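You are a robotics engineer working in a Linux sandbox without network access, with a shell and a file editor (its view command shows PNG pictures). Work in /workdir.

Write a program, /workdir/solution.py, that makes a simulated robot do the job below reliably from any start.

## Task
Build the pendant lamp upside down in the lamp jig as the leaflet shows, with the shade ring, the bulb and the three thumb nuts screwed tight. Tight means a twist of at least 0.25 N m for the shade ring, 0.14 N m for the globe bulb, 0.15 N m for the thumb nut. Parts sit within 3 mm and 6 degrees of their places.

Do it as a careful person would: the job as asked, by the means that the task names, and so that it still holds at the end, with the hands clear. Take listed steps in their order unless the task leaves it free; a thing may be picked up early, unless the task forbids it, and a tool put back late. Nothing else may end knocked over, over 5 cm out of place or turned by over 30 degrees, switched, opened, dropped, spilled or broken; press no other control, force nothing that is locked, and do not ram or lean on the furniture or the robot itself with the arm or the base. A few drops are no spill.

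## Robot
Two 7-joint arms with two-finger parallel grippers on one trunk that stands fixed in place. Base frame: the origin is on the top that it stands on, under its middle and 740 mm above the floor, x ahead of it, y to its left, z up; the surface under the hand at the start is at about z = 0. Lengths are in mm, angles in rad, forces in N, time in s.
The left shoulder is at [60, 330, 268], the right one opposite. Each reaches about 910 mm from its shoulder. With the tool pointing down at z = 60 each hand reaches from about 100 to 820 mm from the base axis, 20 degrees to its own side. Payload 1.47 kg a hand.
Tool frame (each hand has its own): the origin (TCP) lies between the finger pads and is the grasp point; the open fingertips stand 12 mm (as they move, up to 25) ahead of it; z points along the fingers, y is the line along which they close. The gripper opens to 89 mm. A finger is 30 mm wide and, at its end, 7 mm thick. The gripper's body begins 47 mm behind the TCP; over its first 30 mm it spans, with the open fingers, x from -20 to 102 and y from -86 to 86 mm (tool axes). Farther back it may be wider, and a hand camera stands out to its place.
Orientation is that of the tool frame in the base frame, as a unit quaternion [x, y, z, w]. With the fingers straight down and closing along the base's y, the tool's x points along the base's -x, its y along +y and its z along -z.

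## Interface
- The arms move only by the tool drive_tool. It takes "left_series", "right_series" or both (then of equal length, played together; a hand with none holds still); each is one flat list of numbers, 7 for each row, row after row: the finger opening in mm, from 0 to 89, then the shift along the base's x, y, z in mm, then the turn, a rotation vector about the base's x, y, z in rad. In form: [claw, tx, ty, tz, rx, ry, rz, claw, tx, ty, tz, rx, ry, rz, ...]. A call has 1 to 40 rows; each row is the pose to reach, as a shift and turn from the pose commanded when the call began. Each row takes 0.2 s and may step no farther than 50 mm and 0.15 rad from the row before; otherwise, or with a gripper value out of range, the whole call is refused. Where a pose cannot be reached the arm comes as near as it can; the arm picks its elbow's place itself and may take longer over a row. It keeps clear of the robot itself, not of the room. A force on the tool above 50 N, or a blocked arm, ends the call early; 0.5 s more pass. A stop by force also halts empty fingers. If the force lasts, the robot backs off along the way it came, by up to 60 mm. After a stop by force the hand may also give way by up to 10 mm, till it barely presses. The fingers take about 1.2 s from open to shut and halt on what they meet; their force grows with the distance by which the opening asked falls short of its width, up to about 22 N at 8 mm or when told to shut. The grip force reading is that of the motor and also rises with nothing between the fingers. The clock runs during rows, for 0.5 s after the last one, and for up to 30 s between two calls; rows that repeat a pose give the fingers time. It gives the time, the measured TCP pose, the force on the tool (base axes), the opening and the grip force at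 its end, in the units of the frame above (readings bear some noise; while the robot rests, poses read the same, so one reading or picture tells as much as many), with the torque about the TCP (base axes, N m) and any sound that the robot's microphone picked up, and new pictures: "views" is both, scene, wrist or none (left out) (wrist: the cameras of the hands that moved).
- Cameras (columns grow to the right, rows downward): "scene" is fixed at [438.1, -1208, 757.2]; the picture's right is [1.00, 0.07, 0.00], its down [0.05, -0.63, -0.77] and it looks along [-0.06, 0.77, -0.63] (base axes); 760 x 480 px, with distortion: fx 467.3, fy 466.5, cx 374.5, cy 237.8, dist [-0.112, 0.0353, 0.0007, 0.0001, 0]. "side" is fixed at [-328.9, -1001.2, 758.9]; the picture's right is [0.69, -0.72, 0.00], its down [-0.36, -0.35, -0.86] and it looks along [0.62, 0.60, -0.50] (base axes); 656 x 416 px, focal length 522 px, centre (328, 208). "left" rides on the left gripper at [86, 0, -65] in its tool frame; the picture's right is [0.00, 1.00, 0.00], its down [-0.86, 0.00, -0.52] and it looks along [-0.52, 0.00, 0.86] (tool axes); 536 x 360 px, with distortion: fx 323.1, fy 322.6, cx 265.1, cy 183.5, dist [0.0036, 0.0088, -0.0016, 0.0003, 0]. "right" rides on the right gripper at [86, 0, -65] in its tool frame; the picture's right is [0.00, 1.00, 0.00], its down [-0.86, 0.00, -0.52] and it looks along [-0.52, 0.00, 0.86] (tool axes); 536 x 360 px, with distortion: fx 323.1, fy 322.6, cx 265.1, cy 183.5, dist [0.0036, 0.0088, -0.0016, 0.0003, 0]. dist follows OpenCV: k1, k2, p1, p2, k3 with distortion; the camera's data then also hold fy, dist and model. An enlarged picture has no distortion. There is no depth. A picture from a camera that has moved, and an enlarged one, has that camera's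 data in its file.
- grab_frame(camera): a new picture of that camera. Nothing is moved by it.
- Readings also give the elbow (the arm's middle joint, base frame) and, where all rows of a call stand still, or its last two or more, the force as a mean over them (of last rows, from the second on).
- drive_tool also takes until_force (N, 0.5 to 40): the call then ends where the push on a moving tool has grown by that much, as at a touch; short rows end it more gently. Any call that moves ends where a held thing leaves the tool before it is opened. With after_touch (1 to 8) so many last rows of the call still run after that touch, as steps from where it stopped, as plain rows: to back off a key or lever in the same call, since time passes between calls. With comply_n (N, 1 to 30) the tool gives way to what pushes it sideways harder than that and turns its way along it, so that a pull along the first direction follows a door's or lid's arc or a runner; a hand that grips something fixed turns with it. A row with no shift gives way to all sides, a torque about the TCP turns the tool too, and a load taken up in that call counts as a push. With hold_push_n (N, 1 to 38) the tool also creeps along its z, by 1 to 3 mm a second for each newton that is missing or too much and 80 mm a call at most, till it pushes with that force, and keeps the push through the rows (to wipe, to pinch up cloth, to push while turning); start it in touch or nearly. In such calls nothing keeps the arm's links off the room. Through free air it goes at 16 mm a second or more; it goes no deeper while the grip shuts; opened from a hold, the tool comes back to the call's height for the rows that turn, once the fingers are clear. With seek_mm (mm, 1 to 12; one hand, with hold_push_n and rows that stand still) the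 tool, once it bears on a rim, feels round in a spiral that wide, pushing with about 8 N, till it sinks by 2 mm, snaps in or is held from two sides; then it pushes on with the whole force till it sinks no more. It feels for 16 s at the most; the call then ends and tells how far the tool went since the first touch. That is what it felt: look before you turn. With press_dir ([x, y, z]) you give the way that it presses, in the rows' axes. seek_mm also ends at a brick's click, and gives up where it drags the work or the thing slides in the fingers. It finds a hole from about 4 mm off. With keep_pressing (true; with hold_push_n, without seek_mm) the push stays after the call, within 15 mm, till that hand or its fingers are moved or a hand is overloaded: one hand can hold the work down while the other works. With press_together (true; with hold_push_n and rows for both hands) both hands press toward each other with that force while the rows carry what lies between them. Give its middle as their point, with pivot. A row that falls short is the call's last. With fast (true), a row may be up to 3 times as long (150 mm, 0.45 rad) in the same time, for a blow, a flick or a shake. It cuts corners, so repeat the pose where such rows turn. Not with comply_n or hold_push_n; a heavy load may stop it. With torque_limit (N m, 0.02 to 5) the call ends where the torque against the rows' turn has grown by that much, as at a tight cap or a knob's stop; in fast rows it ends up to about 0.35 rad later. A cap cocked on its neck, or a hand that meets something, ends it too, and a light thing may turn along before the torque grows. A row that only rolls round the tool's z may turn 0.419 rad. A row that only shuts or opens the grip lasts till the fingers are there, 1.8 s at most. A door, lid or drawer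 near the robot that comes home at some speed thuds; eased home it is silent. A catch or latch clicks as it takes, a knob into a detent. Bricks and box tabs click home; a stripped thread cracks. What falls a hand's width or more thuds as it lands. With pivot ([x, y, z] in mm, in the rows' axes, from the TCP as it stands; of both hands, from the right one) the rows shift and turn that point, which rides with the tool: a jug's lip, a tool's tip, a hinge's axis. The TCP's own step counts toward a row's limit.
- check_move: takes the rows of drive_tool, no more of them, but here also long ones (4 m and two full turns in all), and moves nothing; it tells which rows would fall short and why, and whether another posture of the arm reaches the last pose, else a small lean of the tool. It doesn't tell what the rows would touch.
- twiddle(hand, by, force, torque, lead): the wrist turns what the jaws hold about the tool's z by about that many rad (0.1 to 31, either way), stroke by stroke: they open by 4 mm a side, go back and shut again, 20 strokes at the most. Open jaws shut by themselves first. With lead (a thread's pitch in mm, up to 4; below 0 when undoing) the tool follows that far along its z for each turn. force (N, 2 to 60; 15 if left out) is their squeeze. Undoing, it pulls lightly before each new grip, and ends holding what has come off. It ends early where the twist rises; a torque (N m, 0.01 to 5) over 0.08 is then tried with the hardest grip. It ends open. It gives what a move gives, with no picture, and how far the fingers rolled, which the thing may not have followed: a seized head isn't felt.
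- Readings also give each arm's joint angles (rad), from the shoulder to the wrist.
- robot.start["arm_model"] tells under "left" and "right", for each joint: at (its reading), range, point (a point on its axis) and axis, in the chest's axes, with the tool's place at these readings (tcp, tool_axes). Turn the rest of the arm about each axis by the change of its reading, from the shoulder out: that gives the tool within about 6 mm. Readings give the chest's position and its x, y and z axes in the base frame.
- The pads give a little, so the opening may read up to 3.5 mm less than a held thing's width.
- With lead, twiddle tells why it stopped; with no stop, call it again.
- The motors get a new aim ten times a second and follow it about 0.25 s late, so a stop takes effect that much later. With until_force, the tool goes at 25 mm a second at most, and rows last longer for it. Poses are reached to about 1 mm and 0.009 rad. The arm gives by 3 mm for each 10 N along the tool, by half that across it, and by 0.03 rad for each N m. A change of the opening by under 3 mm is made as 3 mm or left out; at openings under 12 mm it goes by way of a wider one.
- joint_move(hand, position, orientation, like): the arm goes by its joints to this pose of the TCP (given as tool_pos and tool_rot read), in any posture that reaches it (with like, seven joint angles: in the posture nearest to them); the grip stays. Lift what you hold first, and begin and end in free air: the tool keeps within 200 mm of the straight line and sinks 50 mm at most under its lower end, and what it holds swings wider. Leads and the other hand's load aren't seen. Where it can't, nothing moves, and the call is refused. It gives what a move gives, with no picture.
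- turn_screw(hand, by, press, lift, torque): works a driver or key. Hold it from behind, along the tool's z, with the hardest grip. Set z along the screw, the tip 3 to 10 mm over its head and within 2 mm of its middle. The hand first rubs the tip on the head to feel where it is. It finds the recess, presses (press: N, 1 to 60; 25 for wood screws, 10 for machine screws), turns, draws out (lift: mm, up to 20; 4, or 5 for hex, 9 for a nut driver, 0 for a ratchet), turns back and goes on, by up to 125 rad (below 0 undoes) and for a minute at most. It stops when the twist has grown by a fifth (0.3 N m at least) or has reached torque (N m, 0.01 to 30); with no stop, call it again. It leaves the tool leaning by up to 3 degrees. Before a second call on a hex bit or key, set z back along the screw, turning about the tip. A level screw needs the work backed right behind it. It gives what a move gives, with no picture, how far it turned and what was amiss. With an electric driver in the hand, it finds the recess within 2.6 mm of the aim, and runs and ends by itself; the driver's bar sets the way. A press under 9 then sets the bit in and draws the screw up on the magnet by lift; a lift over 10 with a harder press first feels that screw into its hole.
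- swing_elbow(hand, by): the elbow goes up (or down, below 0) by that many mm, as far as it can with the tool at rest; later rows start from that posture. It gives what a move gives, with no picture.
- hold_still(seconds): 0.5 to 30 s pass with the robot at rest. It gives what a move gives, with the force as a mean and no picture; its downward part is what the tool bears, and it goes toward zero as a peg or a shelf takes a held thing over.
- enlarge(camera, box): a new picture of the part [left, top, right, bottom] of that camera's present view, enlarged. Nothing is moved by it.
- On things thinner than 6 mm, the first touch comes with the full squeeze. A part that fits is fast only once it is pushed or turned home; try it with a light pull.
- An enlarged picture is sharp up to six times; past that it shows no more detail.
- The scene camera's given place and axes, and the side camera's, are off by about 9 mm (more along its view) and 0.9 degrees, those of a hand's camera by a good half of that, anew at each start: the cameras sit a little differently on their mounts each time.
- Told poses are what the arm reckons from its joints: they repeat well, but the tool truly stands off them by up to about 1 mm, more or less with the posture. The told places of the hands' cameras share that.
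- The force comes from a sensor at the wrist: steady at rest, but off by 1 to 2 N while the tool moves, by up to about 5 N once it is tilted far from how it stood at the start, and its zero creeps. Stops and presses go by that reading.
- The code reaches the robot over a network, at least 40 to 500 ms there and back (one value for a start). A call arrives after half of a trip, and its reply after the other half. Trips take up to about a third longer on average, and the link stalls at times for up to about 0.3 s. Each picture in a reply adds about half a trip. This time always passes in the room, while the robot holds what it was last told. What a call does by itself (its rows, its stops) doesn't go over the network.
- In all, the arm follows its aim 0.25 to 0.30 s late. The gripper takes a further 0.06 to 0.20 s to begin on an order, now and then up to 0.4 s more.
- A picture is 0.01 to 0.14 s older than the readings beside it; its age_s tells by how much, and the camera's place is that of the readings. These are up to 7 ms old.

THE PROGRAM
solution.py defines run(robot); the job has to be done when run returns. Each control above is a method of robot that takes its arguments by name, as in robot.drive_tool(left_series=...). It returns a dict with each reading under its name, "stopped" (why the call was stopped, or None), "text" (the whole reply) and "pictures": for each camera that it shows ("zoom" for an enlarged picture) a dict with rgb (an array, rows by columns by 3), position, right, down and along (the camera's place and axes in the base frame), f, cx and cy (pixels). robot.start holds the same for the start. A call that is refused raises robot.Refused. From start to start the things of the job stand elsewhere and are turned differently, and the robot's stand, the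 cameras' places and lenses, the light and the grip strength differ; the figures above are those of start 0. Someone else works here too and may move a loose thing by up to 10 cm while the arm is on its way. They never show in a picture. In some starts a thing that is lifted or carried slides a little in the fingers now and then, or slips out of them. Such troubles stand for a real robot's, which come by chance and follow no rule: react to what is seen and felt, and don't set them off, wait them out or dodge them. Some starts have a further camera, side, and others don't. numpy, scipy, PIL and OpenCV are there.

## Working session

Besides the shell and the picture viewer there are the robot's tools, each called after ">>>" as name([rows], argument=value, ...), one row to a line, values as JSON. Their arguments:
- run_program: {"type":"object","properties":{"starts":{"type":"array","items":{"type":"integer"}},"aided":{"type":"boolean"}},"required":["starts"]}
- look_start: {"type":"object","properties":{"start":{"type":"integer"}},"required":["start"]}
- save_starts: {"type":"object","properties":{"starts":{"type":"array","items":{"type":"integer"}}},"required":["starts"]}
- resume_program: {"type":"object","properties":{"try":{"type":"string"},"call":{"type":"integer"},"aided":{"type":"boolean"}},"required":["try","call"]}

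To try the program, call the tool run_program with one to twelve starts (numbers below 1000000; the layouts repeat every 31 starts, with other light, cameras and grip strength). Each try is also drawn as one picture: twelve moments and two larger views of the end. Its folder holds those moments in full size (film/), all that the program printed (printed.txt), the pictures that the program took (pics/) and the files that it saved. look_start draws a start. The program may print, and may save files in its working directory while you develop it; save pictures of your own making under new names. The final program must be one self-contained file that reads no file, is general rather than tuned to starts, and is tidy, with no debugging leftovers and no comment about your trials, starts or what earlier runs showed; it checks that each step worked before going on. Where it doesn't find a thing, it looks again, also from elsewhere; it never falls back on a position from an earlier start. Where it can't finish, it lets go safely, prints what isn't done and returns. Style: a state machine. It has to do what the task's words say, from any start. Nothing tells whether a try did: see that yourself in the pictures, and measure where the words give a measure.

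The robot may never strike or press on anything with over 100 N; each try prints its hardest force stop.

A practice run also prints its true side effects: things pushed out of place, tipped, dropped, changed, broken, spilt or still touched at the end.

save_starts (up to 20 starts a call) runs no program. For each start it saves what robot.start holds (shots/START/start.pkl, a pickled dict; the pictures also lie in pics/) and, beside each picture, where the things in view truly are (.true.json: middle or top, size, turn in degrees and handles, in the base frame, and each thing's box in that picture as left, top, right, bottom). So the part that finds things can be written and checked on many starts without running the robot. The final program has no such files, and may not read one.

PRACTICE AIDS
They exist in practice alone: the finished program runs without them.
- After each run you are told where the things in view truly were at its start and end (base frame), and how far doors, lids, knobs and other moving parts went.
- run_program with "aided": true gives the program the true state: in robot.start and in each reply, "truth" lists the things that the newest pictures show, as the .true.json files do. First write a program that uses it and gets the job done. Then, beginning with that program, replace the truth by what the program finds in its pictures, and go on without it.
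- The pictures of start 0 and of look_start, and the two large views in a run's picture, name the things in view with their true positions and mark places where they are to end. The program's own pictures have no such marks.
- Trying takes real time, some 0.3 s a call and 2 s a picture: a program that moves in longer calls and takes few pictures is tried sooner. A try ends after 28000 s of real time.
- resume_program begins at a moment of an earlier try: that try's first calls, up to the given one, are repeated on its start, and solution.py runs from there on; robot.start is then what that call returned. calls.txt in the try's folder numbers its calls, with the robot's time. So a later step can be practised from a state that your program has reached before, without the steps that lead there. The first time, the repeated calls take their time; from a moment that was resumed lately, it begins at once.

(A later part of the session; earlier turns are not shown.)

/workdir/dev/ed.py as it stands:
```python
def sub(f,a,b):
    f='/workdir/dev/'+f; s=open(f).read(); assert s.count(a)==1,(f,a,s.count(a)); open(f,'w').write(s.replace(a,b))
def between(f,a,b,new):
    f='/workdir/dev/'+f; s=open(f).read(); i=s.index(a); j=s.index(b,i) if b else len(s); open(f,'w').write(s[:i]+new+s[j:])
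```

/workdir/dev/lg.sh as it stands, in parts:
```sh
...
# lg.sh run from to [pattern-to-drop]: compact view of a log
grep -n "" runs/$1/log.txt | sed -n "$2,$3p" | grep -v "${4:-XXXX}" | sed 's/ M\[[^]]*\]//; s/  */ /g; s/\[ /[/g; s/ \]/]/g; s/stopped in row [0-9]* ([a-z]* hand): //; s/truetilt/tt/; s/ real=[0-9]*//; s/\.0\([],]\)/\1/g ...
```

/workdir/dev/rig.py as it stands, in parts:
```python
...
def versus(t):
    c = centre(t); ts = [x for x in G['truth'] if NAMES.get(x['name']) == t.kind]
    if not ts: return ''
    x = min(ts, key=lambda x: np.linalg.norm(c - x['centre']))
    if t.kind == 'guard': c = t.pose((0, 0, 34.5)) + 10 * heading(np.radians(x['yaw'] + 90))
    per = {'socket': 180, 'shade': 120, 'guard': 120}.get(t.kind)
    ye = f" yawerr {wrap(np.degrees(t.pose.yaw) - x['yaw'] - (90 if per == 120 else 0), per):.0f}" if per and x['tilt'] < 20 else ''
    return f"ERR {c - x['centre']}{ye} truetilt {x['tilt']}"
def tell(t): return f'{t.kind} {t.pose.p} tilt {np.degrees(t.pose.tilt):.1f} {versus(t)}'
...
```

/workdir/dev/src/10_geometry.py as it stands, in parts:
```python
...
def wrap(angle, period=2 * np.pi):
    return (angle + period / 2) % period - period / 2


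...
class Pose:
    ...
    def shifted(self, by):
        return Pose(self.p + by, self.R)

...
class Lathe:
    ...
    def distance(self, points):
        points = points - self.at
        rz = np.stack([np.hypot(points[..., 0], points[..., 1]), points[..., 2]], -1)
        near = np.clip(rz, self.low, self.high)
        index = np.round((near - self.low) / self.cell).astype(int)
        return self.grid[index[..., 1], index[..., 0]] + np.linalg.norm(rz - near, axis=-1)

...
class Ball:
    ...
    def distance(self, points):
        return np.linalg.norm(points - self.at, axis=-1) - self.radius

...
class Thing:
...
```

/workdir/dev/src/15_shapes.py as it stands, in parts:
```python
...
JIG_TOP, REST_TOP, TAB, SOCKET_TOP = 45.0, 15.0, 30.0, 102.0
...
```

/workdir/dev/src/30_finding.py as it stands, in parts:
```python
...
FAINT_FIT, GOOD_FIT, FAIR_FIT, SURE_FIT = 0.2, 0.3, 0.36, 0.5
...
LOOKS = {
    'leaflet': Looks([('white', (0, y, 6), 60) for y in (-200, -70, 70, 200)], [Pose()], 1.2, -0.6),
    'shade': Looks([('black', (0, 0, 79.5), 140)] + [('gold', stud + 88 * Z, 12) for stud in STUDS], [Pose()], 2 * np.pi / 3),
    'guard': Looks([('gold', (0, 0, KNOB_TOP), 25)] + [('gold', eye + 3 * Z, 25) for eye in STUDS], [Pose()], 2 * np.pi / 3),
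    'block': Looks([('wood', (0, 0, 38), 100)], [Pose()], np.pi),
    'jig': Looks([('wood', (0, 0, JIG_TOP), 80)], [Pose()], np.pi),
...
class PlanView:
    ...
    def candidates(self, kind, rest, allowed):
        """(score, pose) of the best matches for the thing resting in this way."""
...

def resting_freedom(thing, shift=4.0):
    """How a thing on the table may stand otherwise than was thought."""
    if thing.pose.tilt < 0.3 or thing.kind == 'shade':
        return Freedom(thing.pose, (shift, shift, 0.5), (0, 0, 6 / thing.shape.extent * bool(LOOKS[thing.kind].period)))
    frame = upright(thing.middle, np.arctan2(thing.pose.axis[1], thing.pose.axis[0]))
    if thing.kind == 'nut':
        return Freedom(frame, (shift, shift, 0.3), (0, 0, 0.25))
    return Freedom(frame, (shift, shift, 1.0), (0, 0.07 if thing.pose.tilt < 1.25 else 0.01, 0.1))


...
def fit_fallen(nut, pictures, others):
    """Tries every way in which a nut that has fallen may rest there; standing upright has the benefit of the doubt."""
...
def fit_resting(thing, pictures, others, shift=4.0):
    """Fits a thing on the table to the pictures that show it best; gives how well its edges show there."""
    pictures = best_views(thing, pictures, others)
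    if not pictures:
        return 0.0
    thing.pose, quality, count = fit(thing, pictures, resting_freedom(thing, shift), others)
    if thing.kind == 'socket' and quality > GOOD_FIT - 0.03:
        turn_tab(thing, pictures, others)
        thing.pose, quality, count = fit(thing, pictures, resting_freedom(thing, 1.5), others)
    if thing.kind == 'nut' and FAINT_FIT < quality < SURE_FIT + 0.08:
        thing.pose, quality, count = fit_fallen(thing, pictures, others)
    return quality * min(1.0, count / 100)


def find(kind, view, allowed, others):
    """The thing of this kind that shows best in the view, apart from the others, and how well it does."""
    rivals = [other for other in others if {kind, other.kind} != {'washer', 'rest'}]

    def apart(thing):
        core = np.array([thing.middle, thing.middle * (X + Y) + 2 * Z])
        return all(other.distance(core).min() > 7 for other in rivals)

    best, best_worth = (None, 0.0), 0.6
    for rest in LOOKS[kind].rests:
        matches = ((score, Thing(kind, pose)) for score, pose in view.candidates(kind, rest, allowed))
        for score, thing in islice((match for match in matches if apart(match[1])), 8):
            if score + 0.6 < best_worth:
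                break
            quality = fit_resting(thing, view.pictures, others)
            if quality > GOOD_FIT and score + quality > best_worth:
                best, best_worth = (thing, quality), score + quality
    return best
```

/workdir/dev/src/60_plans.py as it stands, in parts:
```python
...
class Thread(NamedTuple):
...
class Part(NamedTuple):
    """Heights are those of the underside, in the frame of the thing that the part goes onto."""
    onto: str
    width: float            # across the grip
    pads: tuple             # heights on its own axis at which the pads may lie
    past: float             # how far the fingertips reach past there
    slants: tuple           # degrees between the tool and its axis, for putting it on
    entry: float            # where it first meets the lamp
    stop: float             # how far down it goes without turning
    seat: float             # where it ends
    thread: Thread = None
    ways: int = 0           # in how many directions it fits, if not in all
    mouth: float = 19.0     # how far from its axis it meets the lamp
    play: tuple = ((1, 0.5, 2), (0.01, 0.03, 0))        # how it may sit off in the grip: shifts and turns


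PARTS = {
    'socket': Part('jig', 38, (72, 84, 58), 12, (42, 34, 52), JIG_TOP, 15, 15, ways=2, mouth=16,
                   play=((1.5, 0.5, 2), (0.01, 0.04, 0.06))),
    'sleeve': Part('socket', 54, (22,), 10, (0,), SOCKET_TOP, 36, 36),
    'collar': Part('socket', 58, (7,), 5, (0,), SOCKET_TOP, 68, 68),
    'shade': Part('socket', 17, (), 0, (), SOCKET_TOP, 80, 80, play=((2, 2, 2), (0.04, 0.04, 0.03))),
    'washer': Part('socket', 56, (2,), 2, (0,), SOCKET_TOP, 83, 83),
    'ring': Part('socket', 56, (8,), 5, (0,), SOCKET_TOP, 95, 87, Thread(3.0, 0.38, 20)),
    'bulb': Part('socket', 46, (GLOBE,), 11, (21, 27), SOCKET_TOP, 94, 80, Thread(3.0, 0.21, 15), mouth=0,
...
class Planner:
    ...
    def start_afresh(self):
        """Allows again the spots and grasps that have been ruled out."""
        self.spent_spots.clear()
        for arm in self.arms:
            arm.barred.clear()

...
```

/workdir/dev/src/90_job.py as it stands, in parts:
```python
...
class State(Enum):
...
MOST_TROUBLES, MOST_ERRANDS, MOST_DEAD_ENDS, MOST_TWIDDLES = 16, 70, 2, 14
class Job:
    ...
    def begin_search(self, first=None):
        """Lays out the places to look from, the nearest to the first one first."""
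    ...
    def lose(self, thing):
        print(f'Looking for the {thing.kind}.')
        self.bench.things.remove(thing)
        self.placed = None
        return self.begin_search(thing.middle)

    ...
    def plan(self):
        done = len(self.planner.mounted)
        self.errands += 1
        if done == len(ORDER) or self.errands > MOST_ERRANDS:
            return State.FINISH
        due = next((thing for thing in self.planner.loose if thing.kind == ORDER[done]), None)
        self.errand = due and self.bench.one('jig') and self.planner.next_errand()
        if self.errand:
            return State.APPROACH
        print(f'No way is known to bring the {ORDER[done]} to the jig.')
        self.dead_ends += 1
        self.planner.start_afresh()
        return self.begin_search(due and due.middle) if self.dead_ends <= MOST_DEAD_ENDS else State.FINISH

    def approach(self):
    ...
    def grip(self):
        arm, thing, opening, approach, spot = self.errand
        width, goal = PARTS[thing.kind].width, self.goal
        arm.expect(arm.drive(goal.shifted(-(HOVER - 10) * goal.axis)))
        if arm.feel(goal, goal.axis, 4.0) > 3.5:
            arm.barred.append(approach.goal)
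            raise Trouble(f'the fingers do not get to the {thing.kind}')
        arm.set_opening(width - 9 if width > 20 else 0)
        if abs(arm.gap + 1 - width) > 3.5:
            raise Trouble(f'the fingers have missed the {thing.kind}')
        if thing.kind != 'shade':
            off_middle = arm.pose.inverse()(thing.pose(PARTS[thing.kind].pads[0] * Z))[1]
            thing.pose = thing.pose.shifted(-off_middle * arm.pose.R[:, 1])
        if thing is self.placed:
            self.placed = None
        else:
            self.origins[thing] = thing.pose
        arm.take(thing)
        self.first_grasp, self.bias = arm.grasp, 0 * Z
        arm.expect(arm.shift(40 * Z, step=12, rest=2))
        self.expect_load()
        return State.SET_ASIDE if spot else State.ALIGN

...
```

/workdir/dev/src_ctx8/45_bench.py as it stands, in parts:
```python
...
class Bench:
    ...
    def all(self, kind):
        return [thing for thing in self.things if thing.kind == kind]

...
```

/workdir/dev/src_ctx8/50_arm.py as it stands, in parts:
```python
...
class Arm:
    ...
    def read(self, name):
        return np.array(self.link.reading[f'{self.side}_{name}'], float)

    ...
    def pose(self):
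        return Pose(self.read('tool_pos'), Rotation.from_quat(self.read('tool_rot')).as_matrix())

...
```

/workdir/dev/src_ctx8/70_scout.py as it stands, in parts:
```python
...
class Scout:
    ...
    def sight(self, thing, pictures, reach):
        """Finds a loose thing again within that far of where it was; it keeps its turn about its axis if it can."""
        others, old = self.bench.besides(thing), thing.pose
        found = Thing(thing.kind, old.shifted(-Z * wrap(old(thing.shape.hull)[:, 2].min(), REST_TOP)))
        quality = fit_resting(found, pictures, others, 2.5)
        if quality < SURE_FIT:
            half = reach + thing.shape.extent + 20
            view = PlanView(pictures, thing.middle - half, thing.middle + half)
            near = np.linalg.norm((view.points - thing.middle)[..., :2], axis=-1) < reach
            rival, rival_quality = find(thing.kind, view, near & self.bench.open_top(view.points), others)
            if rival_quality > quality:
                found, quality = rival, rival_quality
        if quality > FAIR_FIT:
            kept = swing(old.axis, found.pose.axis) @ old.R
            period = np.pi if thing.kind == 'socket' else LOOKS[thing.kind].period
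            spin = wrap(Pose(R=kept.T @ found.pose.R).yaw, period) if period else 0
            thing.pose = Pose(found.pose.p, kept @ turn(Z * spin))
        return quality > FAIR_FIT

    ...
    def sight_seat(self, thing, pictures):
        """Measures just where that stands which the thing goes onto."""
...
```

```bash
cd /workdir/dev; cp -r src src_ctx9; python3 - <<'EOF'
exec(open('/workdir/dev/ed.py').read())
sub('src/30_finding.py','''        thing.pose, quality, count = fit_fallen(thing, pictures, others)
    return quality * min(1.0, count / 100)
''','''        thing.pose, quality, count = fit_fallen(thing, pictures, others)
    if thing.pose.tilt < 0.3:
        thing.pose = thing.pose.shifted(-Z * min(height_over_rest(thing), 0))
    return quality * min(1.0, count / 100)
''')
sub('src/30_finding.py','''def resting_freedom(thing, shift=4.0):''','''def height_over_rest(thing):
    """By how much the thing's lowest point is above the table or, if that is nearer, the washer's rest."""
    return wrap(thing.pose(thing.shape.hull)[:, 2].min(), REST_TOP)


def resting_freedom(thing, shift=4.0):''')
between('src/30_finding.py','def find(kind, view, allowed, others):','\0','''def stands_apart(thing, others):
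    core = np.array([thing.middle, thing.middle * (X + Y) + 2 * Z])
    return all(other.distance(core).min() > 7 for other in others if {thing.kind, other.kind} != {'washer', 'rest'})


def find(kind, view, allowed, others):
    """The thing of this kind that shows best in the view, apart from the others, and how well it does.
    More is asked of the lamp's parts, since the leaflet bears pictures of them."""
    least_score, best_worth = (0.2, 0.7) if kind in PARTS else (0, 0.6)
    best = None, 0.0
    for rest in LOOKS[kind].rests:
        matches = ((score, Thing(kind, pose)) for score, pose in view.candidates(kind, rest, allowed))
        for score, thing in islice((match for match in matches if stands_apart(match[1], others)), 8):
            if score < max(least_score, best_worth - 0.6):
                break
            quality = fit_resting(thing, view.pictures, others)
            if quality > GOOD_FIT and score + quality > best_worth and stands_apart(thing, others):
                best, best_worth = (thing, quality), score + quality
    return best
''') if False else None
s=open('src/30_finding.py').read()
s=s[:s.index('def find(kind, view, allowed, others):')]+'''def stands_apart(thing, others):
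    core = np.array([thing.middle, thing.middle * (X + Y) + 2 * Z])
    return all(other.distance(core).min() > 7 for other in others if {thing.kind, other.kind} != {'washer', 'rest'})


def find(kind, view, allowed, others):
    """The thing of this kind that shows best in the view, apart from the others, and how well it does.
    More is asked of the lamp's parts, since the leaflet bears pictures of them."""
    least_score, best_worth = (0.2, 0.7) if kind in PARTS else (0, 0.6)
    best = None, 0.0
    for rest in LOOKS[kind].rests:
        matches = ((score, Thing(kind, pose)) for score, pose in view.candidates(kind, rest, allowed))
        for score, thing in islice((match for match in matches if stands_apart(match[1], others)), 8):
            if score < max(least_score, best_worth - 0.6):
                break
            quality = fit_resting(thing, view.pictures, others)
            if quality > GOOD_FIT and score + quality > best_worth and stands_apart(thing, others):
                best, best_worth = (thing, quality), score + quality
    return best
'''
open('src/30_finding.py','w').write(s)
sub('src/70_scout.py',"old.shifted(-Z * wrap(old(thing.shape.hull)[:, 2].min(), REST_TOP))","old.shifted(-Z * height_over_rest(thing))")
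sub('src/60_plans.py',"""    play: tuple = ((1, 0.5, 2), (0.01, 0.03, 0))        # how it may sit off in the grip: shifts and turns
""","""    play: tuple = ((1, 0.5, 2), (0.01, 0.03, 0))        # how it may sit off in the grip: shifts and turns
    seat_views: int = 2     # from how many of the two hovers its seat shows past it
""")
sub('src/60_plans.py',"80, 80, play=((2, 2, 2), (0.04, 0.04, 0.03))),","80, 80, play=((2, 2, 2), (0.04, 0.04, 0.03)), seat_views=0),")
sub('src/60_plans.py',"Thread(3.0, 0.38, 20)),","Thread(3.0, 0.38, 20), seat_views=1),")
sub('src/90_job.py',"""            if thing.kind != 'shade':
                self.scout.sight_seat(thing, pictures)
""","""            if len(pictures) <= PARTS[thing.kind].seat_views:
                self.scout.sight_seat(thing, pictures)
""")
EOF
cat ed.py; diff -r src src_ctx9 | head -80; cat src/50_arm.py
```

```text
def sub(f,a,b):
    f='/workdir/dev/'+f; s=open(f).read(); assert s.count(a)==1,(f,a,s.count(a)); open(f,'w').write(s.replace(a,b))
def between(f,a,b,new):
    f='/workdir/dev/'+f; s=open(f).read(); i=s.index(a); j=s.index(b,i) if b else len(s); open(f,'w').write(s[:i]+new+s[j:])
diff -r src/30_finding.py src_ctx9/30_finding.py
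99,103d98
< def height_over_rest(thing):
<     """By how much the thing's lowest point is above the table or, if that is nearer, the washer's rest."""
<     return wrap(thing.pose(thing.shape.hull)[:, 2].min(), REST_TOP)
< 
< 
160,161d154
<     if thing.pose.tilt < 0.3:
<         thing.pose = thing.pose.shifted(-Z * min(height_over_rest(thing), 0))
165,167c158,160
< def stands_apart(thing, others):
<     core = np.array([thing.middle, thing.middle * (X + Y) + 2 * Z])
<     return all(other.distance(core).min() > 7 for other in others if {thing.kind, other.kind} != {'washer', 'rest'})
---
> def find(kind, view, allowed, others):
>     """The thing of this kind that shows best in the view, apart from the others, and how well it does."""
>     rivals = [other for other in others if {kind, other.kind} != {'washer', 'rest'}]
168a162,164
>     def apart(thing):
>         core = np.array([thing.middle, thing.middle * (X + Y) + 2 * Z])
>         return all(other.distance(core).min() > 7 for other in rivals)
170,174c166
< def find(kind, view, allowed, others):
<     """The thing of this kind that shows best in the view, apart from the others, and how well it does.
<     More is asked of the lamp's parts, since the leaflet bears pictures of them."""
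<     least_score, best_worth = (0.2, 0.7) if kind in PARTS else (0, 0.6)
<     best = None, 0.0
---
>     best, best_worth = (None, 0.0), 0.6
177,178c169,170
<         for score, thing in islice((match for match in matches if stands_apart(match[1], others)), 8):
<             if score < max(least_score, best_worth - 0.6):
---
>         for score, thing in islice((match for match in matches if apart(match[1])), 8):
>             if score + 0.6 < best_worth:
181c173
<             if quality > GOOD_FIT and score + quality > best_worth and stands_apart(thing, others):
---
>             if quality > GOOD_FIT and score + quality > best_worth:
diff -r src/60_plans.py src_ctx9/60_plans.py
27d26
<     seat_views: int = 2     # from how many of the two hovers its seat shows past it
35c34
<     'shade': Part('socket', 17, (), 0, (), SOCKET_TOP, 80, 80, play=((2, 2, 2), (0.04, 0.04, 0.03)), seat_views=0),
---
>     'shade': Part('socket', 17, (), 0, (), SOCKET_TOP, 80, 80, play=((2, 2, 2), (0.04, 0.04, 0.03))),
37c36
<     'ring': Part('socket', 56, (8,), 5, (0,), SOCKET_TOP, 95, 87, Thread(3.0, 0.38, 20), seat_views=1),
---
>     'ring': Part('socket', 56, (8,), 5, (0,), SOCKET_TOP, 95, 87, Thread(3.0, 0.38, 20)),
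diff -r src/70_scout.py src_ctx9/70_scout.py
32c32
<         found = Thing(thing.kind, old.shifted(-Z * height_over_rest(thing)))
---
>         found = Thing(thing.kind, old.shifted(-Z * wrap(old(thing.shape.hull)[:, 2].min(), REST_TOP)))
diff -r src/90_job.py src_ctx9/90_job.py
222c222
<             if len(pictures) <= PARTS[thing.kind].seat_views:
---
>             if thing.kind != 'shade':


# ---------------------------------------------------------------------------
# One arm: readings, straight moves, planned travel
# ---------------------------------------------------------------------------

YAWS = around(24)
TOUCH, HOVER = 4.0, 80.0


class Trouble(Exception):
    """A step did not work as planned."""


class Approach(NamedTuple):
    """A goal for the tool, the pose from which it is driven to, and the posture there."""
    cost: float
    goal: Pose
    hover: Pose
    joints: np.ndarray


class Link:
    """The robot, with its newest readings."""

    def __init__(self, robot):
        self.robot, self.reading = robot, dict(robot.start)

    def call(self, control, **arguments):
        try:
            reply = getattr(self.robot, control)(**arguments)
        except self.robot.Refused as refusal:
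            return {'stopped': f'refused: {refusal}'}
        if 'left_tool_pos' in reply:
            self.reading = reply
        return reply


class Arm:
    def __init__(self, link, side, bench):
        self.link, self.side, self.bench, self.eye = link, side, bench, Eye()
        chest = Pose(link.reading['chest position'], np.array(link.reading['chest axes']).T)
        self.chain = Chain(link.reading['arm_model'][side], chest)
        bench.shoulders.append(self.chain.shoulder)
        self.opening, self.steady = min(89.0, self.gap), self.pose
        self.other = self.load = self.grasp = None
        self.parked, self.barred, self.known_postures = False, [], {}

    def read(self, name):
        return np.array(self.link.reading[f'{self.side}_{name}'], float)

    @property
    def pose(self):
        return Pose(self.read('tool_pos'), Rotation.from_quat(self.read('tool_rot')).as_matrix())

    @property
    def joints(self):
        return self.read('joint angles')

    @property
    def gap(self):
        return float(self.read('finger_gap'))

    def look(self):
        reply = self.link.call('grab_frame', camera=self.side)
        self.expect(reply.get('stopped'))
        return Picture(reply['pictures'][self.side], self.pose.p, self.gap, self.eye)

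    # -- straight moves

    def expect(self, stopped):
        """Raises unless the call ran to its end."""
        if stopped:
            raise Trouble(stopped)

    def act(self, control, **arguments):
        """Makes a call that moves this arm; gives why it was stopped, if it was."""
        self.parked = False
        stopped = self.link.call(control, **arguments)['stopped']
        self.steady = self.pose
        if self.load is not None:
            self.load.pose = self.pose * self.grasp
        return stopped

    def shift(self, by, spin=(0, 0, 0), step=40.0, rest=0, **options):
        """Moves in a straight line at the present opening. The tool ends a little off what it is told, each time
        otherwise; the steady pose, from which further moves are reckoned, evens that out."""
        by, spin, start = np.array(by, float), np.array(spin, float), self.steady
        count = int(np.clip(np.ceil(max(np.linalg.norm(by) / step, np.linalg.norm(spin) / 0.14)), 1, 40 - rest))
        shares = np.minimum(np.arange(1, count + rest + 1) / count, 1)
        series = [float(value) for share in shares for value in (self.opening, *(by * share), *(spin * share))]
        stopped = self.act('drive_tool', **{self.side + '_series': series}, **options)
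        share = np.clip((self.pose.p - start.p) @ by / (by @ by + 1e-9), 0, 1) if stopped else 1
        told = start.turned(turn(spin * share)).shifted(by * share)
        miss, twist = self.pose.p - told.p, turn_vector(self.pose.R @ told.R.T)
        if np.linalg.norm(miss) < 1.5 and np.linalg.norm(twist) < 0.015:
            self.steady = told.turned(turn(0.3 * twist)).shifted(0.3 * miss)
        return stopped

    def drive(self, goal, **options):
        return self.shift(goal.p - self.steady.p, turn_vector(goal.R @ self.steady.R.T), **options)

    def feel(self, goal, direction, step):
        """Creeps along the line to the goal till something bears on the tool; gives how far short it ended."""
        unloaded, short = self.read('force'), (goal.p - self.pose.p) @ direction
        for _ in range(20):
            remainder, before = max(short - 12 * step, 0), short
            stopped = self.drive(goal.shifted(-direction * remainder), step=step, until_force=TOUCH)
            if stopped and 'as much as was asked' not in stopped:
                raise Trouble(stopped)
            short = (goal.p - self.pose.p) @ direction
            if before - short < 0.8 or not (stopped or remainder) or (unloaded - self.read('force')) @ direction > 2.2:
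                break
        return short

    def set_opening(self, opening):
        opening = float(np.clip(opening, 0, 89))
        if abs(opening - self.gap) > 2 or abs(opening - self.opening) > 2:
            self.opening = opening
            self.shift((0, 0, 0), rest=1)

    def take(self, thing):
        self.load, self.grasp = thing, self.pose.inverse() * thing.pose

    def holds(self):
        return self.load is not None and self.gap > self.opening + 3.5

    def let_go(self, opening):
        """Opens the fingers and draws them back from what they held."""
        self.load = None
        self.set_opening(opening)
        if self.pose.p[2] < 290:
            self.expect(self.shift(-HOVER * self.pose.axis, step=20))

    # -- clearance

    def balls(self):
        """The balls of the hand, and the corners of its load."""
        if self.load is None:
            return hand_balls(self.gap)
        hull = self.grasp(self.load.shape.hull)
        return np.vstack([hand_balls(self.gap), np.column_stack([hull, np.zeros(len(hull))])])

    def bulk(self, q, balls):
        """Centres and radii of the balls of the links and, after them, of the hand, in these postures."""
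        place, frame, _, _ = self.chain.forward(q)
        links, radii = self.chain.link_balls(q)
        return np.hstack([links, balls[:, :3] @ frame.transpose(0, 2, 1) + place[:, None]]), np.append(radii, balls[:, 3])

    def arm_room(self, q, balls, ignore=(), mind_other=False):
        """Least clearance, in each posture, of the links from things and of the whole arm from walls and robot."""
        centres, radii = self.bulk(q, balls[(balls[:, 3] > 8) | (balls[:, 3] == 0)])
        free = np.min([self.bench.wall_distance(centres), mast_distance(centres),
                       column_distance(centres, self.other.chain.shoulder)], 0)
        links, wrist = centres[:, :LINK_BALLS], LINK_BALLS - 3
        free[:, wrist:] = np.minimum(free[:, wrist:], column_distance(centres[:, wrist:], self.chain.shoulder))
        free[:, :LINK_BALLS] = np.min([free[:, :LINK_BALLS], self.bench.distance(links, ignore), links[..., 2]], 0)
        if mind_other:
            far, far_radii = self.other.bulk(self.other.joints, self.other.balls())
            free = np.minimum(free, (np.linalg.norm(centres[:, :, None] - far[0], axis=-1) - far_radii).min(2))
        return (free - radii).min(1)

    def hand_room(self, goal, hover, openings, ignore):
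        """Least clearance of the hand at the goal, on its way back or up from there, and above the hover."""
        balls = np.vstack([hand_balls(opening) for opening in openings])
        centres, radii = goal(balls[:, :3]), balls[:, 3]
        if (centres[:, 2] - radii - 8 * (radii > 8)).min() < -1.0:
            return -np.inf
        ways = np.array([-goal.axis * d for d in (0, 12, 28, 48, 70)] + [Z * 20, Z * 45]
                        + [hover.p - goal.p + Z * d for d in (0, 25, 50, 75, 100)])
        return (self.bench.distance(centres + ways[:, None], ignore, 64.0) - radii - 4 * (radii > 8)).min()

    # -- postures

    def postures(self, goal, ignore=()):
        """(cost, joints) of the postures that reach the goal, best first."""
        key = (*np.round(goal.p / 4), *np.round(goal.axis * 40))
        if key not in self.known_postures:
            self.known_postures[key] = self.chain.postures(goal.p, goal.R)
        if not len(self.known_postures[key]):
            return []
        q = self.chain.rolled(self.known_postures[key], goal.R)
        free, slack = self.arm_room(q, hand_balls(60), ignore), self.chain.slack(q)
        cost = (0.5 * q[:, 2] ** 2 + 0.05 * np.abs(q - self.joints).sum(1) + np.maximum(0, 40 - free) / 20
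                + 6 * np.maximum(0, 0.45 - slack[:, 6]) + 6 * np.maximum(0, 0.25 - slack[:, :6].min(1))
                + 4 * np.maximum(0, np.abs(q[:, 3] - 2.0) - 0.7) + 5 * np.clip(0.35 - q[:, 5], 0, 0.5)
                + np.maximum(0, np.abs(q[:, 4]) - 1.0) + max(0, 300 - flat_distance(goal.p, self.other.chain.shoulder)) / 35)
        usable = (free > 0) & (slack.min(1) > 0.08) & (q[:, 3] > 0.5)
        return [(cost[k], q[k]) for k in np.argsort(cost) if usable[k]]

    def follow(self, q, goal):
        """The joints that a straight move from q to the goal would end in, or None."""
        place, frame, _, _ = self.chain.forward(q)
        spin = turn_vector(goal.R @ frame[0].T)
        count = int(max(1, np.linalg.norm(goal.p - place[0]) / 50, np.linalg.norm(spin) / 0.2))
        q = np.atleast_2d(q)
        for share in np.arange(1, count + 1) / count:
            q, arrived = self.chain.solve(q, place[0] + (goal.p - place[0]) * share, turn(spin * share) @ frame[0],
                                          list(range(7)), rounds=8)
            if not arrived[0] or self.chain.slack(q).min() < -0.02 or q[0, 3] < 0.42:
                return None
        return q[0]

    def is_barred(self, goal):
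        return any(np.linalg.norm(goal.p - bar.p) < 5 and np.allclose(goal.R, bar.R, atol=0.4) and goal.axis @ bar.axis > 0.99
                   for bar in self.barred)

    def approaches(self, goals, back=0.0, up=0.0, openings=(), ignore=(), enough=24):
        """Yields the ways to these (cost, goal), best first, each from a hover that far back or up."""
        rated = []
        for cost, goal in goals:
            hover = goal.shifted(up * Z - back * goal.axis)
            room = self.hand_room(goal, hover, openings, ignore) if openings else 99
            if room > 0.5 and not self.is_barred(goal):
                rated.append((cost + max(0, 14 - room) / 4, goal, hover))
        rated.sort(key=lambda way: way[0])
        for first in range(0, len(rated), enough):
            ways = [(cost + more, goal, hover, q) for cost, goal, hover in rated[first:first + enough]
                    for more, q in self.postures(goal, ignore)[:2]]
            for cost, goal, hover, q in sorted(ways, key=lambda way: way[0]):
                q = self.follow(q, hover)
                if q is not None and self.arm_room(q, hand_balls(60), ignore)[0] > 0:
                    yield Approach(cost, goal, hover, q)

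    # -- travel

    def clearances(self, q):
        """In each posture: the room of hand and load among the things, and that of the arm in the room."""
        balls = self.balls()
        centres, radii = self.bulk(q, balls)
        centres, radii = centres[:, LINK_BALLS:], radii[LINK_BALLS:]
        room = (np.minimum(self.bench.distance(centres, [self.load]), centres[..., 2]) - radii).min(1)
        return room, self.arm_room(q, balls, [self.load], mind_other=True)

    def pieces(self, start, end):
        """Postures that cut a move by the joints into pieces so short that the robot makes no detour in them."""
        strides = [1.5] * 6 + [7.0] if self.load is None else [0.8] * 6 + [1.2]
        return np.linspace(start, end, 1 + int(np.ceil((np.abs(end - start) / strides).max() + 1e-6)))

    def can_swing(self, start, end):
        """Whether a move by the joints keeps near straight lines, clear of all, and the shade about level."""
        stops = self.pieces(start, end)
        q = np.linspace(stops[:-1], stops[1:], int(3 + np.abs(stops[1] - start).max() / 0.04))
        place, frame, _, _ = self.chain.forward(q.reshape(-1, 7))
        place = place.reshape(len(q), -1, 3)
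        chords = np.linspace(place[0], place[-1], len(q))
        if np.linalg.norm(place - chords, axis=-1).max() > 190 or (place - place[[0, -1]].min(0))[..., 2].min() < -45:
            return False
        if self.load is not None and self.load.kind == 'shade' and (frame @ self.grasp.axis)[:, 2].min() < np.cos(0.4):
            return False
        room, free = self.clearances(q.reshape(-1, 7))
        return room.min() > 20 and free.min() > min(10, free[0] - 3, max(free[-1] - 3, 0))

    def trace(self, poses, q):
        """Each of these poses with its joints, for as far as the way through them is free."""
        joints = [q]
        for pose in poses[1:]:
            q = self.follow(q, pose)
            if q is None or q[1] < -1.2:
                break
            joints.append(q)
        room, free = self.clearances(np.array(joints))
        blocked = (room < min(3, room[0] - 1.5)) | (free < min(0, free[0] - 3))
        return list(zip(poses, joints))[:blocked.argmax() if blocked.any() else None]

    def ascent(self, pose, q, aside=0 * Z):
        """The poses and joints on the way straight up, after a step aside, for as far as it is free."""
        corner = pose.shifted(aside)
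        step = [pose.shifted(d * unit(aside)) for d in np.arange(0, np.linalg.norm(aside), 15)]
        return self.trace(step + [corner.shifted(Z * d) for d in np.arange(0, max(420 - corner.p[2], 1), 15)], q)[len(step):]

    def can_glide(self, q, *corners):
        """Whether straight moves through these poses are free."""
        poses = [corners[0]]
        for a, b in zip(corners, corners[1:]):
            spin = turn_vector(b.R @ a.R.T)
            shares = np.linspace(0, 1, int(2 + np.linalg.norm(b.p - a.p) / 15 + np.linalg.norm(spin) / 0.06))[1:]
            poses += [a.turned(turn(spin * share)).shifted((b.p - a.p) * share) for share in shares]
        stages = self.trace(poses, q)
        return len(stages) == len(poses) and self.clearances(np.array([q for _, q in stages]))[0].min() > 15

    def waypoints(self, *poses):
        """Postures high up, in front of the shoulder and toward these poses, by way of which a swing may go."""
        shoulder, found = self.chain.shoulder * (X + Y), []
        for pose, place in product(poses, [shoulder + 400 * X, *(pose.p * (X + Y) for pose in poses)]):
            reach = np.clip(flat_distance(place, shoulder), 330, 520)
            q = self.chain.postures(shoulder + reach * unit(place - shoulder) + 350 * Z, pose.R)
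            found += list(self.chain.rolled(q, pose.R)) if len(q) else []
        return sorted((q for q in found if self.chain.slack(q).min() > 0.08), key=lambda q: abs(q[2]) + abs(q[4]) / 2)[:24]

    def route(self, goal, q, swinging):
        """The lowest way to the goal: (straight legs, postures to swing to, the pose that those end in)."""
        def stage(stages, height):
            return next((stage for stage in stages if stage[0].p[2] >= height), stages[-1])

        def ways_up(asides):
            return [stages for stages in (self.ascent(self.pose, self.joints, aside) for aside in asides) if stages]

        descent, ascents = self.ascent(goal, q), ways_up(np.outer((0, 45, 90), -self.pose.axis))
        if all(stages[-1][0].p[2] < 240 for stages in ascents):
            ascents += sorted(ways_up(60 * heading(around(8))), key=lambda stages: -len(stages))[:3]
        for stages in ascents * swinging:
            for height in np.arange(min(stages[0][0].p[2], goal.p[2]), 420, 15):
                (up, start), (over, end) = stage(stages, height), stage(descent, height)
                if self.can_swing(start, end):
                    return [stages[0][0], up], [end], over
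        for stages, height in product(ascents, (260, 340)):
            (up, start), (over, _) = stage(stages, height), stage(descent, height)
            if self.can_glide(start, up, over, goal):
                return [stages[0][0], up, over], [], over
        waypoints = self.waypoints(self.pose, goal)
        for stages, height in product(ascents * swinging, (260, 340, 420)):
            (up, start), (over, end) = stage(stages, height), stage(descent, height)
            firsts = [way for way in waypoints if self.can_swing(start, way)][:6]
            lasts = [way for way in waypoints if firsts and self.can_swing(way, end)][:6]
            for first, last in sorted(product(firsts, lasts), key=lambda pair: pair[0] is not pair[1]):
                if first is last or self.can_swing(first, last):
                    return [stages[0][0], up], [first, end] if first is last else [first, last, end], over
        return None

    def swing_to(self, q, pose=None):
        """Goes by the joints to this posture, and there to just this pose; gives why it was stopped, if it was."""
        stops = self.pieces(self.joints, q)[1:]
        poses = [Pose(place, frame) for place, frame in zip(*self.chain.forward(stops)[:2])]
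        for stop, goal in zip(stops, [*poses[:-1], pose or poses[-1]]):
            stopped = self.act('joint_move', hand=self.side, position=goal.p.tolist(), like=stop.tolist(),
                               orientation=Rotation.from_matrix(goal.R).as_quat().tolist())
            if stopped:
                return stopped
        return None

    def travel(self, approach, swinging=True):
        """Brings the tool to the approach's hover, in straight lines if a swing is refused; False if there is no way."""
        route = self.route(approach.hover, approach.joints, swinging)
        if route is None:
            return False
        legs, stops, over = route
        for leg in legs:
            if np.linalg.norm(leg.p - self.pose.p) > 3 or np.linalg.norm(turn_vector(leg.R @ self.pose.R.T)) > 0.05:
                self.expect(self.drive(leg))
            if np.linalg.norm(leg.p - self.pose.p) > 10:
                return False
        for stop in stops:
            stopped = self.swing_to(stop, over if stop is stops[-1] else None)
            if stopped and stopped.startswith('refused'):
                return self.travel(approach, swinging=False)
            self.expect(stopped)
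        if over.p[2] > approach.hover.p[2] + 2:
            self.expect(self.drive(approach.hover))
        return np.linalg.norm(self.pose.p - approach.hover.p) < 6

    def go(self, approaches):
        """Travels to the first of the approaches that can be got to."""
        for approach in islice(approaches, 8):
            if self.travel(approach):
                return approach
        raise Trouble(f'the {self.side} hand finds no way')

    def go_above(self, place):
        return self.go(self.approaches([(0, tool_down(place, yaw)) for yaw in YAWS]))

    def look_around(self, place):
        """Four pictures from above the place, a quarter turn apart."""
        self.set_opening(89)
        self.go_above(place)
        q, pose, pictures = self.joints, self.pose, []
        sense = self.chain.forward(q)[3][0, 6, 2]
        for roll in np.array([-2.36, -0.79, 0.79, 2.36]) * (1 if q[6] < 0 else -1):
            self.expect(self.swing_to(np.append(q[:6], roll), pose.turned(turn(Z * (roll - q[6]) * sense))))
            pictures.append(self.look())
        return pictures

    def park(self):
        """Out of the other arm's way, as far to its own side as the room allows."""
        if not self.parked:
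            shoulder = self.chain.shoulder
            places = [shoulder * (X + Y) + 400 * heading(b * np.sign(shoulder[1])) + 370 * Z for b in (1.0, 0.55, 0.05)]
            self.go(self.approaches([(3 * k, tool_down(place, yaw)) for k, place in enumerate(places) for yaw in YAWS]))
            self.parked = True
```

```bash
cd /workdir/dev; python3 - <<'EOF'
exec(open('/workdir/dev/ed.py').read())
sub('src/90_job.py',"""        self.planner.start_afresh()
        return self.begin_search(due and due.middle) if self.dead_ends <= MOST_DEAD_ENDS else State.FINISH
""","""        if self.dead_ends > MOST_DEAD_ENDS:
            return State.FINISH
        self.planner.start_afresh()
        return self.lose(due) if due else self.begin_search()
""")
sub('src/50_arm.py',"""        for stages in ascents * swinging:
""","""        swing_from = ascents if swinging else []
        for stages in swing_from:
""")
sub('src/50_arm.py',"product(ascents * swinging, (260, 340, 420))","product(swing_from, (260, 340, 420))")
EOF
cd ..; for d in runs/030_* runs/034_* runs/036_*; do awk -v d=${d#runs/} '/^APPROACH/{k=$5} /^[A-Z]/{st=$1; t0=$2} /^  #/{prev=cur; cur=$0} /left the tool|has left the grip/ && /^>>/{split(cur,a," "); split(prev,b," "); print d,k,st,t0,"prev",b[2],b[3],b[5],"at",a[2],a[3],a[5],a[8]}' $d/log.txt; done; cat dev/e15.py
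```

```text
030_start0 bulb ALIGN t=1119.7 prev 1119.7 drive p[180.0,-133.7,68.9] at 1121.7 drive p[179.9,-133.6,233.9] g36.6
030_start17 guard GRIP t=1229.0 prev 1237.7 drive p[405.9,-130.6,257.8] at 1239.2 drive p[406.5,-130.7,297.6] g15.2
030_start8 sleeve GRIP t=142.9 prev 151.7 drive p[248.5,-326.6,31.8] at 153.4 drive p[248.6,-326.0,72.0] g42.8
034_start1 shade ALIGN t=445.7 prev 445.7 drive p[449.2,212.5,109.8] at 455.4 drive p[448.3,213.0,233.7] g0.0
036_start18 nut SET_ASIDE t=305.1 prev 307.2 joint p[242.5,-148.6,112.1] at 309.0 joint p[180.1,-23.6,82.7] g12.5
036_start20 nut SET_ASIDE t=344.8 prev 344.8 drive p[291.5,-123.6,118.0] at 346.6 joint p[280.1,48.9,83.4] g12.9
036_start21 nut SET_ASIDE t=343.6 prev 343.6 drive p[293.2,-70.3,118.4] at 345.2 joint p[220.0,-18.6,82.7] g12.5
036_start22 nut SET_ASIDE t=360.0 prev 363.6 joint p[491.1,61.4,160.6] at 365.6 drive p[491.9,63.1,86.4] g12.4
036_start27 nut SET_ASIDE t=420.5 prev 420.5 drive p[324.2,-158.8,121.7] at 422.9 joint p[192.1,-58.0,86.1] g12.7
036_start28 nut SET_ASIDE t=302.6 prev 302.6 drive p[331.5,-115.8,121.3] at 304.5 joint p[182.3,-55.6,86.0] g12.8
036_start28 nut SET_ASIDE t=855.0 prev 855.0 drive p[149.4,-186.0,72.2] at 857.0 joint p[182.3,-45.3,87.9] g12.8
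036_start29 nut SET_ASIDE t=352.4 prev 352.4 drive p[270.7,-113.7,118.3] at 354.1 joint p[238.8,61.9,83.5] g12.4
036_start35 nut SET_ASIDE t=336.0 prev 336.0 drive p[340.0,216.8,117.4] at 338.1 joint p[239.7,80.0,82.0] g12.5
036_start40 nut SET_ASIDE t=334.8 prev 334.8 drive p[367.5,-265.8,118.7] at 336.2 joint p[359.9,-348.7,83.0] g12.8
036_start41 nut SET_ASIDE t=302.2 prev 304.0 joint p[455.8,-29.1,119.2] at 305.7 joint p[339.8,99.6,83.4] g12.8
036_start41 nut SET_ASIDE t=345.1 prev 346.8 joint p[456.0,-27.0,98.4] at 348.3 joint p[382.0,56.1,93.5] g12.4
036_start44 nut SET_ASIDE t=384.1 prev 384.1 drive p[277.5,-88.5,117.6] at 385.7 joint p[220.2,-0.4,82.3] g12.9
036_start44 nut ALIGN t=1190.8 prev 1192.9 drive p[152.7,-78.4,233.0] at 1194.7 joint p[377.3,-153.3,284.6] g12.9
036_start44 nut SET_ASIDE t=1442.3 prev 1443.8 drive p[289.7,137.3,84.9] at 1445.5 joint p[295.3,186.3,70.7] g12.9
036_start57 nut SET_ASIDE t=297.4 prev 297.4 drive p[454.8,248.7,118.0] at 299.7 joint p[380.8,83.5,82.7] g12.4
MOST_TROUBLES = 10; MOST_ERRANDS = 45
_grip0 = Job.grip
def _grip_drop(self):
    r = _grip0(self)
    if self.errand.thing.kind == 'nut' and not getattr(self, 'dropped', 0):
        self.dropped = 1; a = self.errand.arm; a.shift(50 * Z); o = a.opening; a.set_opening(34); a.set_opening(o); print('FORCED DROP')
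    return r
Job.grip = _grip_drop
```

```bash
cd /workdir; for r in 030_start0 030_start8 034_start1 030_start17; do n=$(grep -n "^>>.*left the" runs/$r/log.txt | head -1 | cut -d: -f1); echo == $r; grep -n "" runs/$r/log.txt | sed -n "$n,+45p" | grep "^[0-9]*:[A-Z>]\|sight@" | sed 's/ real=[0-9]*//; s/  */ /g; s/truetilt/tt/' | cut -c1-170 | head -12; done; cat dev/src/15_shapes.py
```

```text
== 030_start0
915:>> ALIGN: stopped in row 5 (left hand): the held thing left the tool; the commanded pose is now the measured one
916:FINISH t=1121.7 
917:>> Not done: bulb, guard, nut, nut, nut.
== 030_start8
74:>> GRIP: stopped in row 6 (left hand): the held thing left the tool; the commanded pose is now the measured one
75:RECOVER t=153.4 
78:>> Looking for the sleeve.
79:SEARCH t=156.8 
86: sight@83 40 [(0.68, 322)] moved [ 0.7 -0.4 -0.1] bulb [ 210.8 -135.8 9.5] tilt 77.5 ERR [ 0.4 -1.2 -1.4] tt 79 
87: sight@83 40 [(0.66, 440)] moved [ 0.2 0. -0.5] nut [ 338.8 -234.3 -1.2] tilt 0.0 ERR [-0.2 -1.3 -1.2] tt 0 
88: sight@83 40 [(0.67, 428)] moved [ 0. -0.1 -0.4] nut [ 146.9 -178. -1.2] tilt 0.0 ERR [-0.1 -1. -1.2] tt 0 
89: sight@83 40 [(0.6, 435)] moved [-0.4 -0.6 -0.4] nut [ 316.2 -457.5 -1.6] tilt 0.0 ERR [ 0.2 -1.5 -1.6] tt 0 
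91:PLAN t=172.3 
92:APPROACH t=172.3 left sleeve spot=None
95: sight@86 150 [(0.54, 381)] moved [-0.5 0.8 -0.5] sleeve [ 252.7 -339.8 -1.2] tilt 0.0 ERR [-0.3 0.2 -1.2] tt 0 
96:GRIP t=181.1 
== 034_start1
345:>> ALIGN: stopped in row 4 (left hand): the held thing left the tool; the commanded pose is now the measured one
346:RECOVER t=455.4 
349:>> Looking for the shade.
350:SEARCH t=458.6 
358:PLAN t=472.2 
359:APPROACH t=472.2 left shade spot=None
362: sight@284 150 [(0.62, 258)] moved [ 0.3 -1. 0.4] shade [512.5 275.1 0.2] tilt 0.0 ERR [0.5 0.1 0.2] yawerr 0 tt 0 
363:GRIP t=480.0 
369:ALIGN t=490.3 
375:INSERT t=495.6 
390:CHECK t=515.9 
== 030_start17
877:>> GRIP: stopped in row 5 (right hand): the held thing left the tool; the commanded pose is now the measured one
878:RECOVER t=1239.2 
880:>> Looking for the guard.
881:SEARCH t=1241.1 
888: sight@648 40 [(0.67, 292)] moved [-0.4 -0.5 -0.4] nut [ 191.2 -101.8 -0.9] tilt 0.0 ERR [ 0.2 0.2 -0.9] tt 0 
889: sight@648 40 [(0.66, 289)] moved [-1.1 -0.8 -0.4] nut [ 380.7 -362.5 -0.5] tilt 0.0 ERR [-1.3 -1.5 -0.5] tt 0 
890: sight@648 40 [(0.68, 285)] moved [ 0.5 0. -1.2] nut [199.8 -19.5 -1.1] tilt 0.0 ERR [-0.2 -0.5 -1.1] tt 0 
892:SEARCH t=1257.0 
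898: sight@657 40 [(0.68, 277)] moved [-0.3 0.2 -0.4] nut [ 380.4 -362.4 -0.9] tilt 0.0 ERR [-1.6 -1.4 -0.9] tt 0 
900:SEARCH t=1272.2 
906: sight@666 40 [(0.69, 446)] moved [-0.5 -0.1 -0.8] nut [ 190.7 -101.8 -1.7] tilt 0.0 ERR [-0.3 0.2 -1.7] tt 0 
907: sight@666 40 [(0.62, 203)] moved [ 0. -0.8 -0.4] nut [ 380.4 -363.2 -1.2] tilt 0.0 ERR [-1.6 -2.2 -1.2] tt 0 


# ---------------------------------------------------------------------------
# The things on the bench; each frame sits on the axis, at the underside
# ---------------------------------------------------------------------------

def tube(inner, outer, height, bevel=0.8, foot=0.9, at=(0, 0, 0)):
    """Its outer wall begins at the height of the foot."""
    outside = [(outer, foot), (outer, height - bevel)]
    rims = outside + [(outer - bevel, height), (inner + bevel, height), (inner, height - bevel), (inner, min(foot, 2))]
    return Lathe([(inner + bevel, 0), (outer - foot, 0)] + rims, rims, [outside] * (height > 8), at)


JIG_TOP, REST_TOP, TAB, SOCKET_TOP = 45.0, 15.0, 30.0, 102.0
SHADE_RIM, STUD_CIRCLE, STUD_TOP = 80.0, 110.0, 94.0
GLOBE, GLOBE_RADIUS = 60.0, 24.0
KNOB_FOOT, KNOB_TOP = 52.0, 69.0
STUDS = STUD_CIRCLE * heading(around(3))
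LEAFLET_FACE = Pose(R=turn(Y * np.radians(35)))

BOWL = [(41 + 58.5 * np.sin(a), 80 - 80 * np.cos(a)) for a in np.linspace(0, 1.533, 16)]
NECK = [(4, 0), (10, 3.5), (13, 6.7), (13, 22), (13.3, 23), (14.1, 28), (15.8, 35), (18.8, 43), (21, 48)]
KNURL = [(6.4, 0), (6.4, 5.2), (11.1, 5.3), (11.2, 15.2), (10.45, 16), (3.8, 16), (3, 15.2)]
ARCH = np.linspace(0.14, np.pi / 2, 22)[:, None]

SHAPES = {
    'jig': Shape(Slab((-45, -40, 0), (45, 40, JIG_TOP), 'top'), Slab((-60, -11, 0), (60, 11, 6)),
                 Slab((-13.8, -3.7, 20), (13.8, 3.7, JIG_TOP), 'top', solid=False)),
    'block': Shape(Slab((-75, -35, 0), (75, 35, 38), 'top')),
    'rest': Shape(Slab((-37.5, -37.5, 0), (37.5, 37.5, 3), 'top'),
                  *(Slab((12 * side, -37.5, 0), (20 * side, 37.5, REST_TOP), 'top') for side in (1, -1))),
    'leaflet': Shape(Slab((0, -210, 0), (120, 210, 322), pose=LEAFLET_FACE),
                     *(Wire(LEAFLET_FACE(np.linspace(a, b, 40)), 0) for a, b in (
                         ((0, -210, 2), (0, 210, 2)), ((0, -210, 2), (0, -210, 200)), ((0, 210, 2), (0, 210, 200)))),
                     margin=6),
    'socket': Shape(Lathe([(0, TAB), (23.6, TAB), (24.8, 31), (24.8, 34.7), (23.6, 36), (19.1, 36), (19.1, 99.7), (17.5, SOCKET_TOP),
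                           (13.9, SOCKET_TOP), (13.9, 79.5), (0, 79.5)],
                          [(19, 99.6), (13.9, SOCKET_TOP), (13.9, 79.5), (5.1, 79.5), (24.8, 34.7), (24.8, 31), (19.1, 36), (23.6, TAB)],
                          [[(19.1, 37), (19.1, 81)], [(18.9, 84), (18.9, 99)]]),
                    Plate([(-13.05, TAB), (-13.05, 3.5), (-9.6, 0), (9.6, 0), (13.05, 3.5), (13.05, TAB)], 5.8, (13.4, 7.1))),
    'sleeve': Shape(tube(19.45, 27.05, 32, 0.6)),
    'collar': Shape(tube(19.5, 29, 12)),
    'washer': Shape(tube(19.4, 27.9, 3.6, 0.1, 1.8)),
    'ring': Shape(tube(19.3, 28.4, 14)),
    'nut': Shape(Lathe([(3, 0)] + KNURL, [(3.3, 0)] + KNURL, [KNURL[:2], KNURL[2:4]])),
    'bulb': Shape(Ball((0, 0, GLOBE), GLOBE_RADIUS),
                  Lathe([(0, 0)] + NECK + [(0, 48)], [(13, 6.7), (13.3, 22.8)], [NECK])),
    'shade': Shape(Lathe([(19.7, 0)] + BOWL + [(120, 77), (120, 80), (98, 80)] + [(r - 1.5, z + 2 - z / 40) for r, z in BOWL[::-1]]
                         + [(19.7, 2)], [(98, 80), (120, 80), (19.7, 2)], [BOWL]),
                   *(Lathe([(0, 80), (3, 80), (3, 93), (2, STUD_TOP), (0, STUD_TOP)], [(2.8, 93.3)], [[(3, 81), (3, 93)]], at)
                     for at in STUDS)),
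    'stud': Shape(Lathe([(0, 0), (11, 0), (11, 3), (3, 3), (3, 13), (2, 14), (0, 14)],
                        [(11, 2.5), (2.8, 13.3), (2, 14)], [[(3, 4), (3, 13)]])),
    'guard': Shape(Lathe([(0, 46), (60, 36), (92, 0), (100, 0), (90, 26), (62, 44), (0, 55)], opaque=False),
                   Lathe([(0, KNOB_FOOT), (12, KNOB_FOOT), (12, 68), (11, KNOB_TOP), (0, KNOB_TOP)],
                         [(12, 68), (11, KNOB_TOP)], [[(12, 55), (12, 68)]]),
                   Lathe([(96.4, 2), (98.2, 0.2), (100, 2), (98.2, 3.8)]),
                   Wire(98.2 * heading(np.linspace(0, 2 * np.pi, 91)) + 2 * Z, 1.95),
                   *(Wire(98.2 * np.sin(ARCH) * heading(a + np.pi / 6) + (2 + 50 * np.cos(ARCH)) * Z, 1.45) for a in around(6)),
                   *(tube(3.6, 11, 3, 0.7, 0.7, at) for at in STUDS)),
}
```

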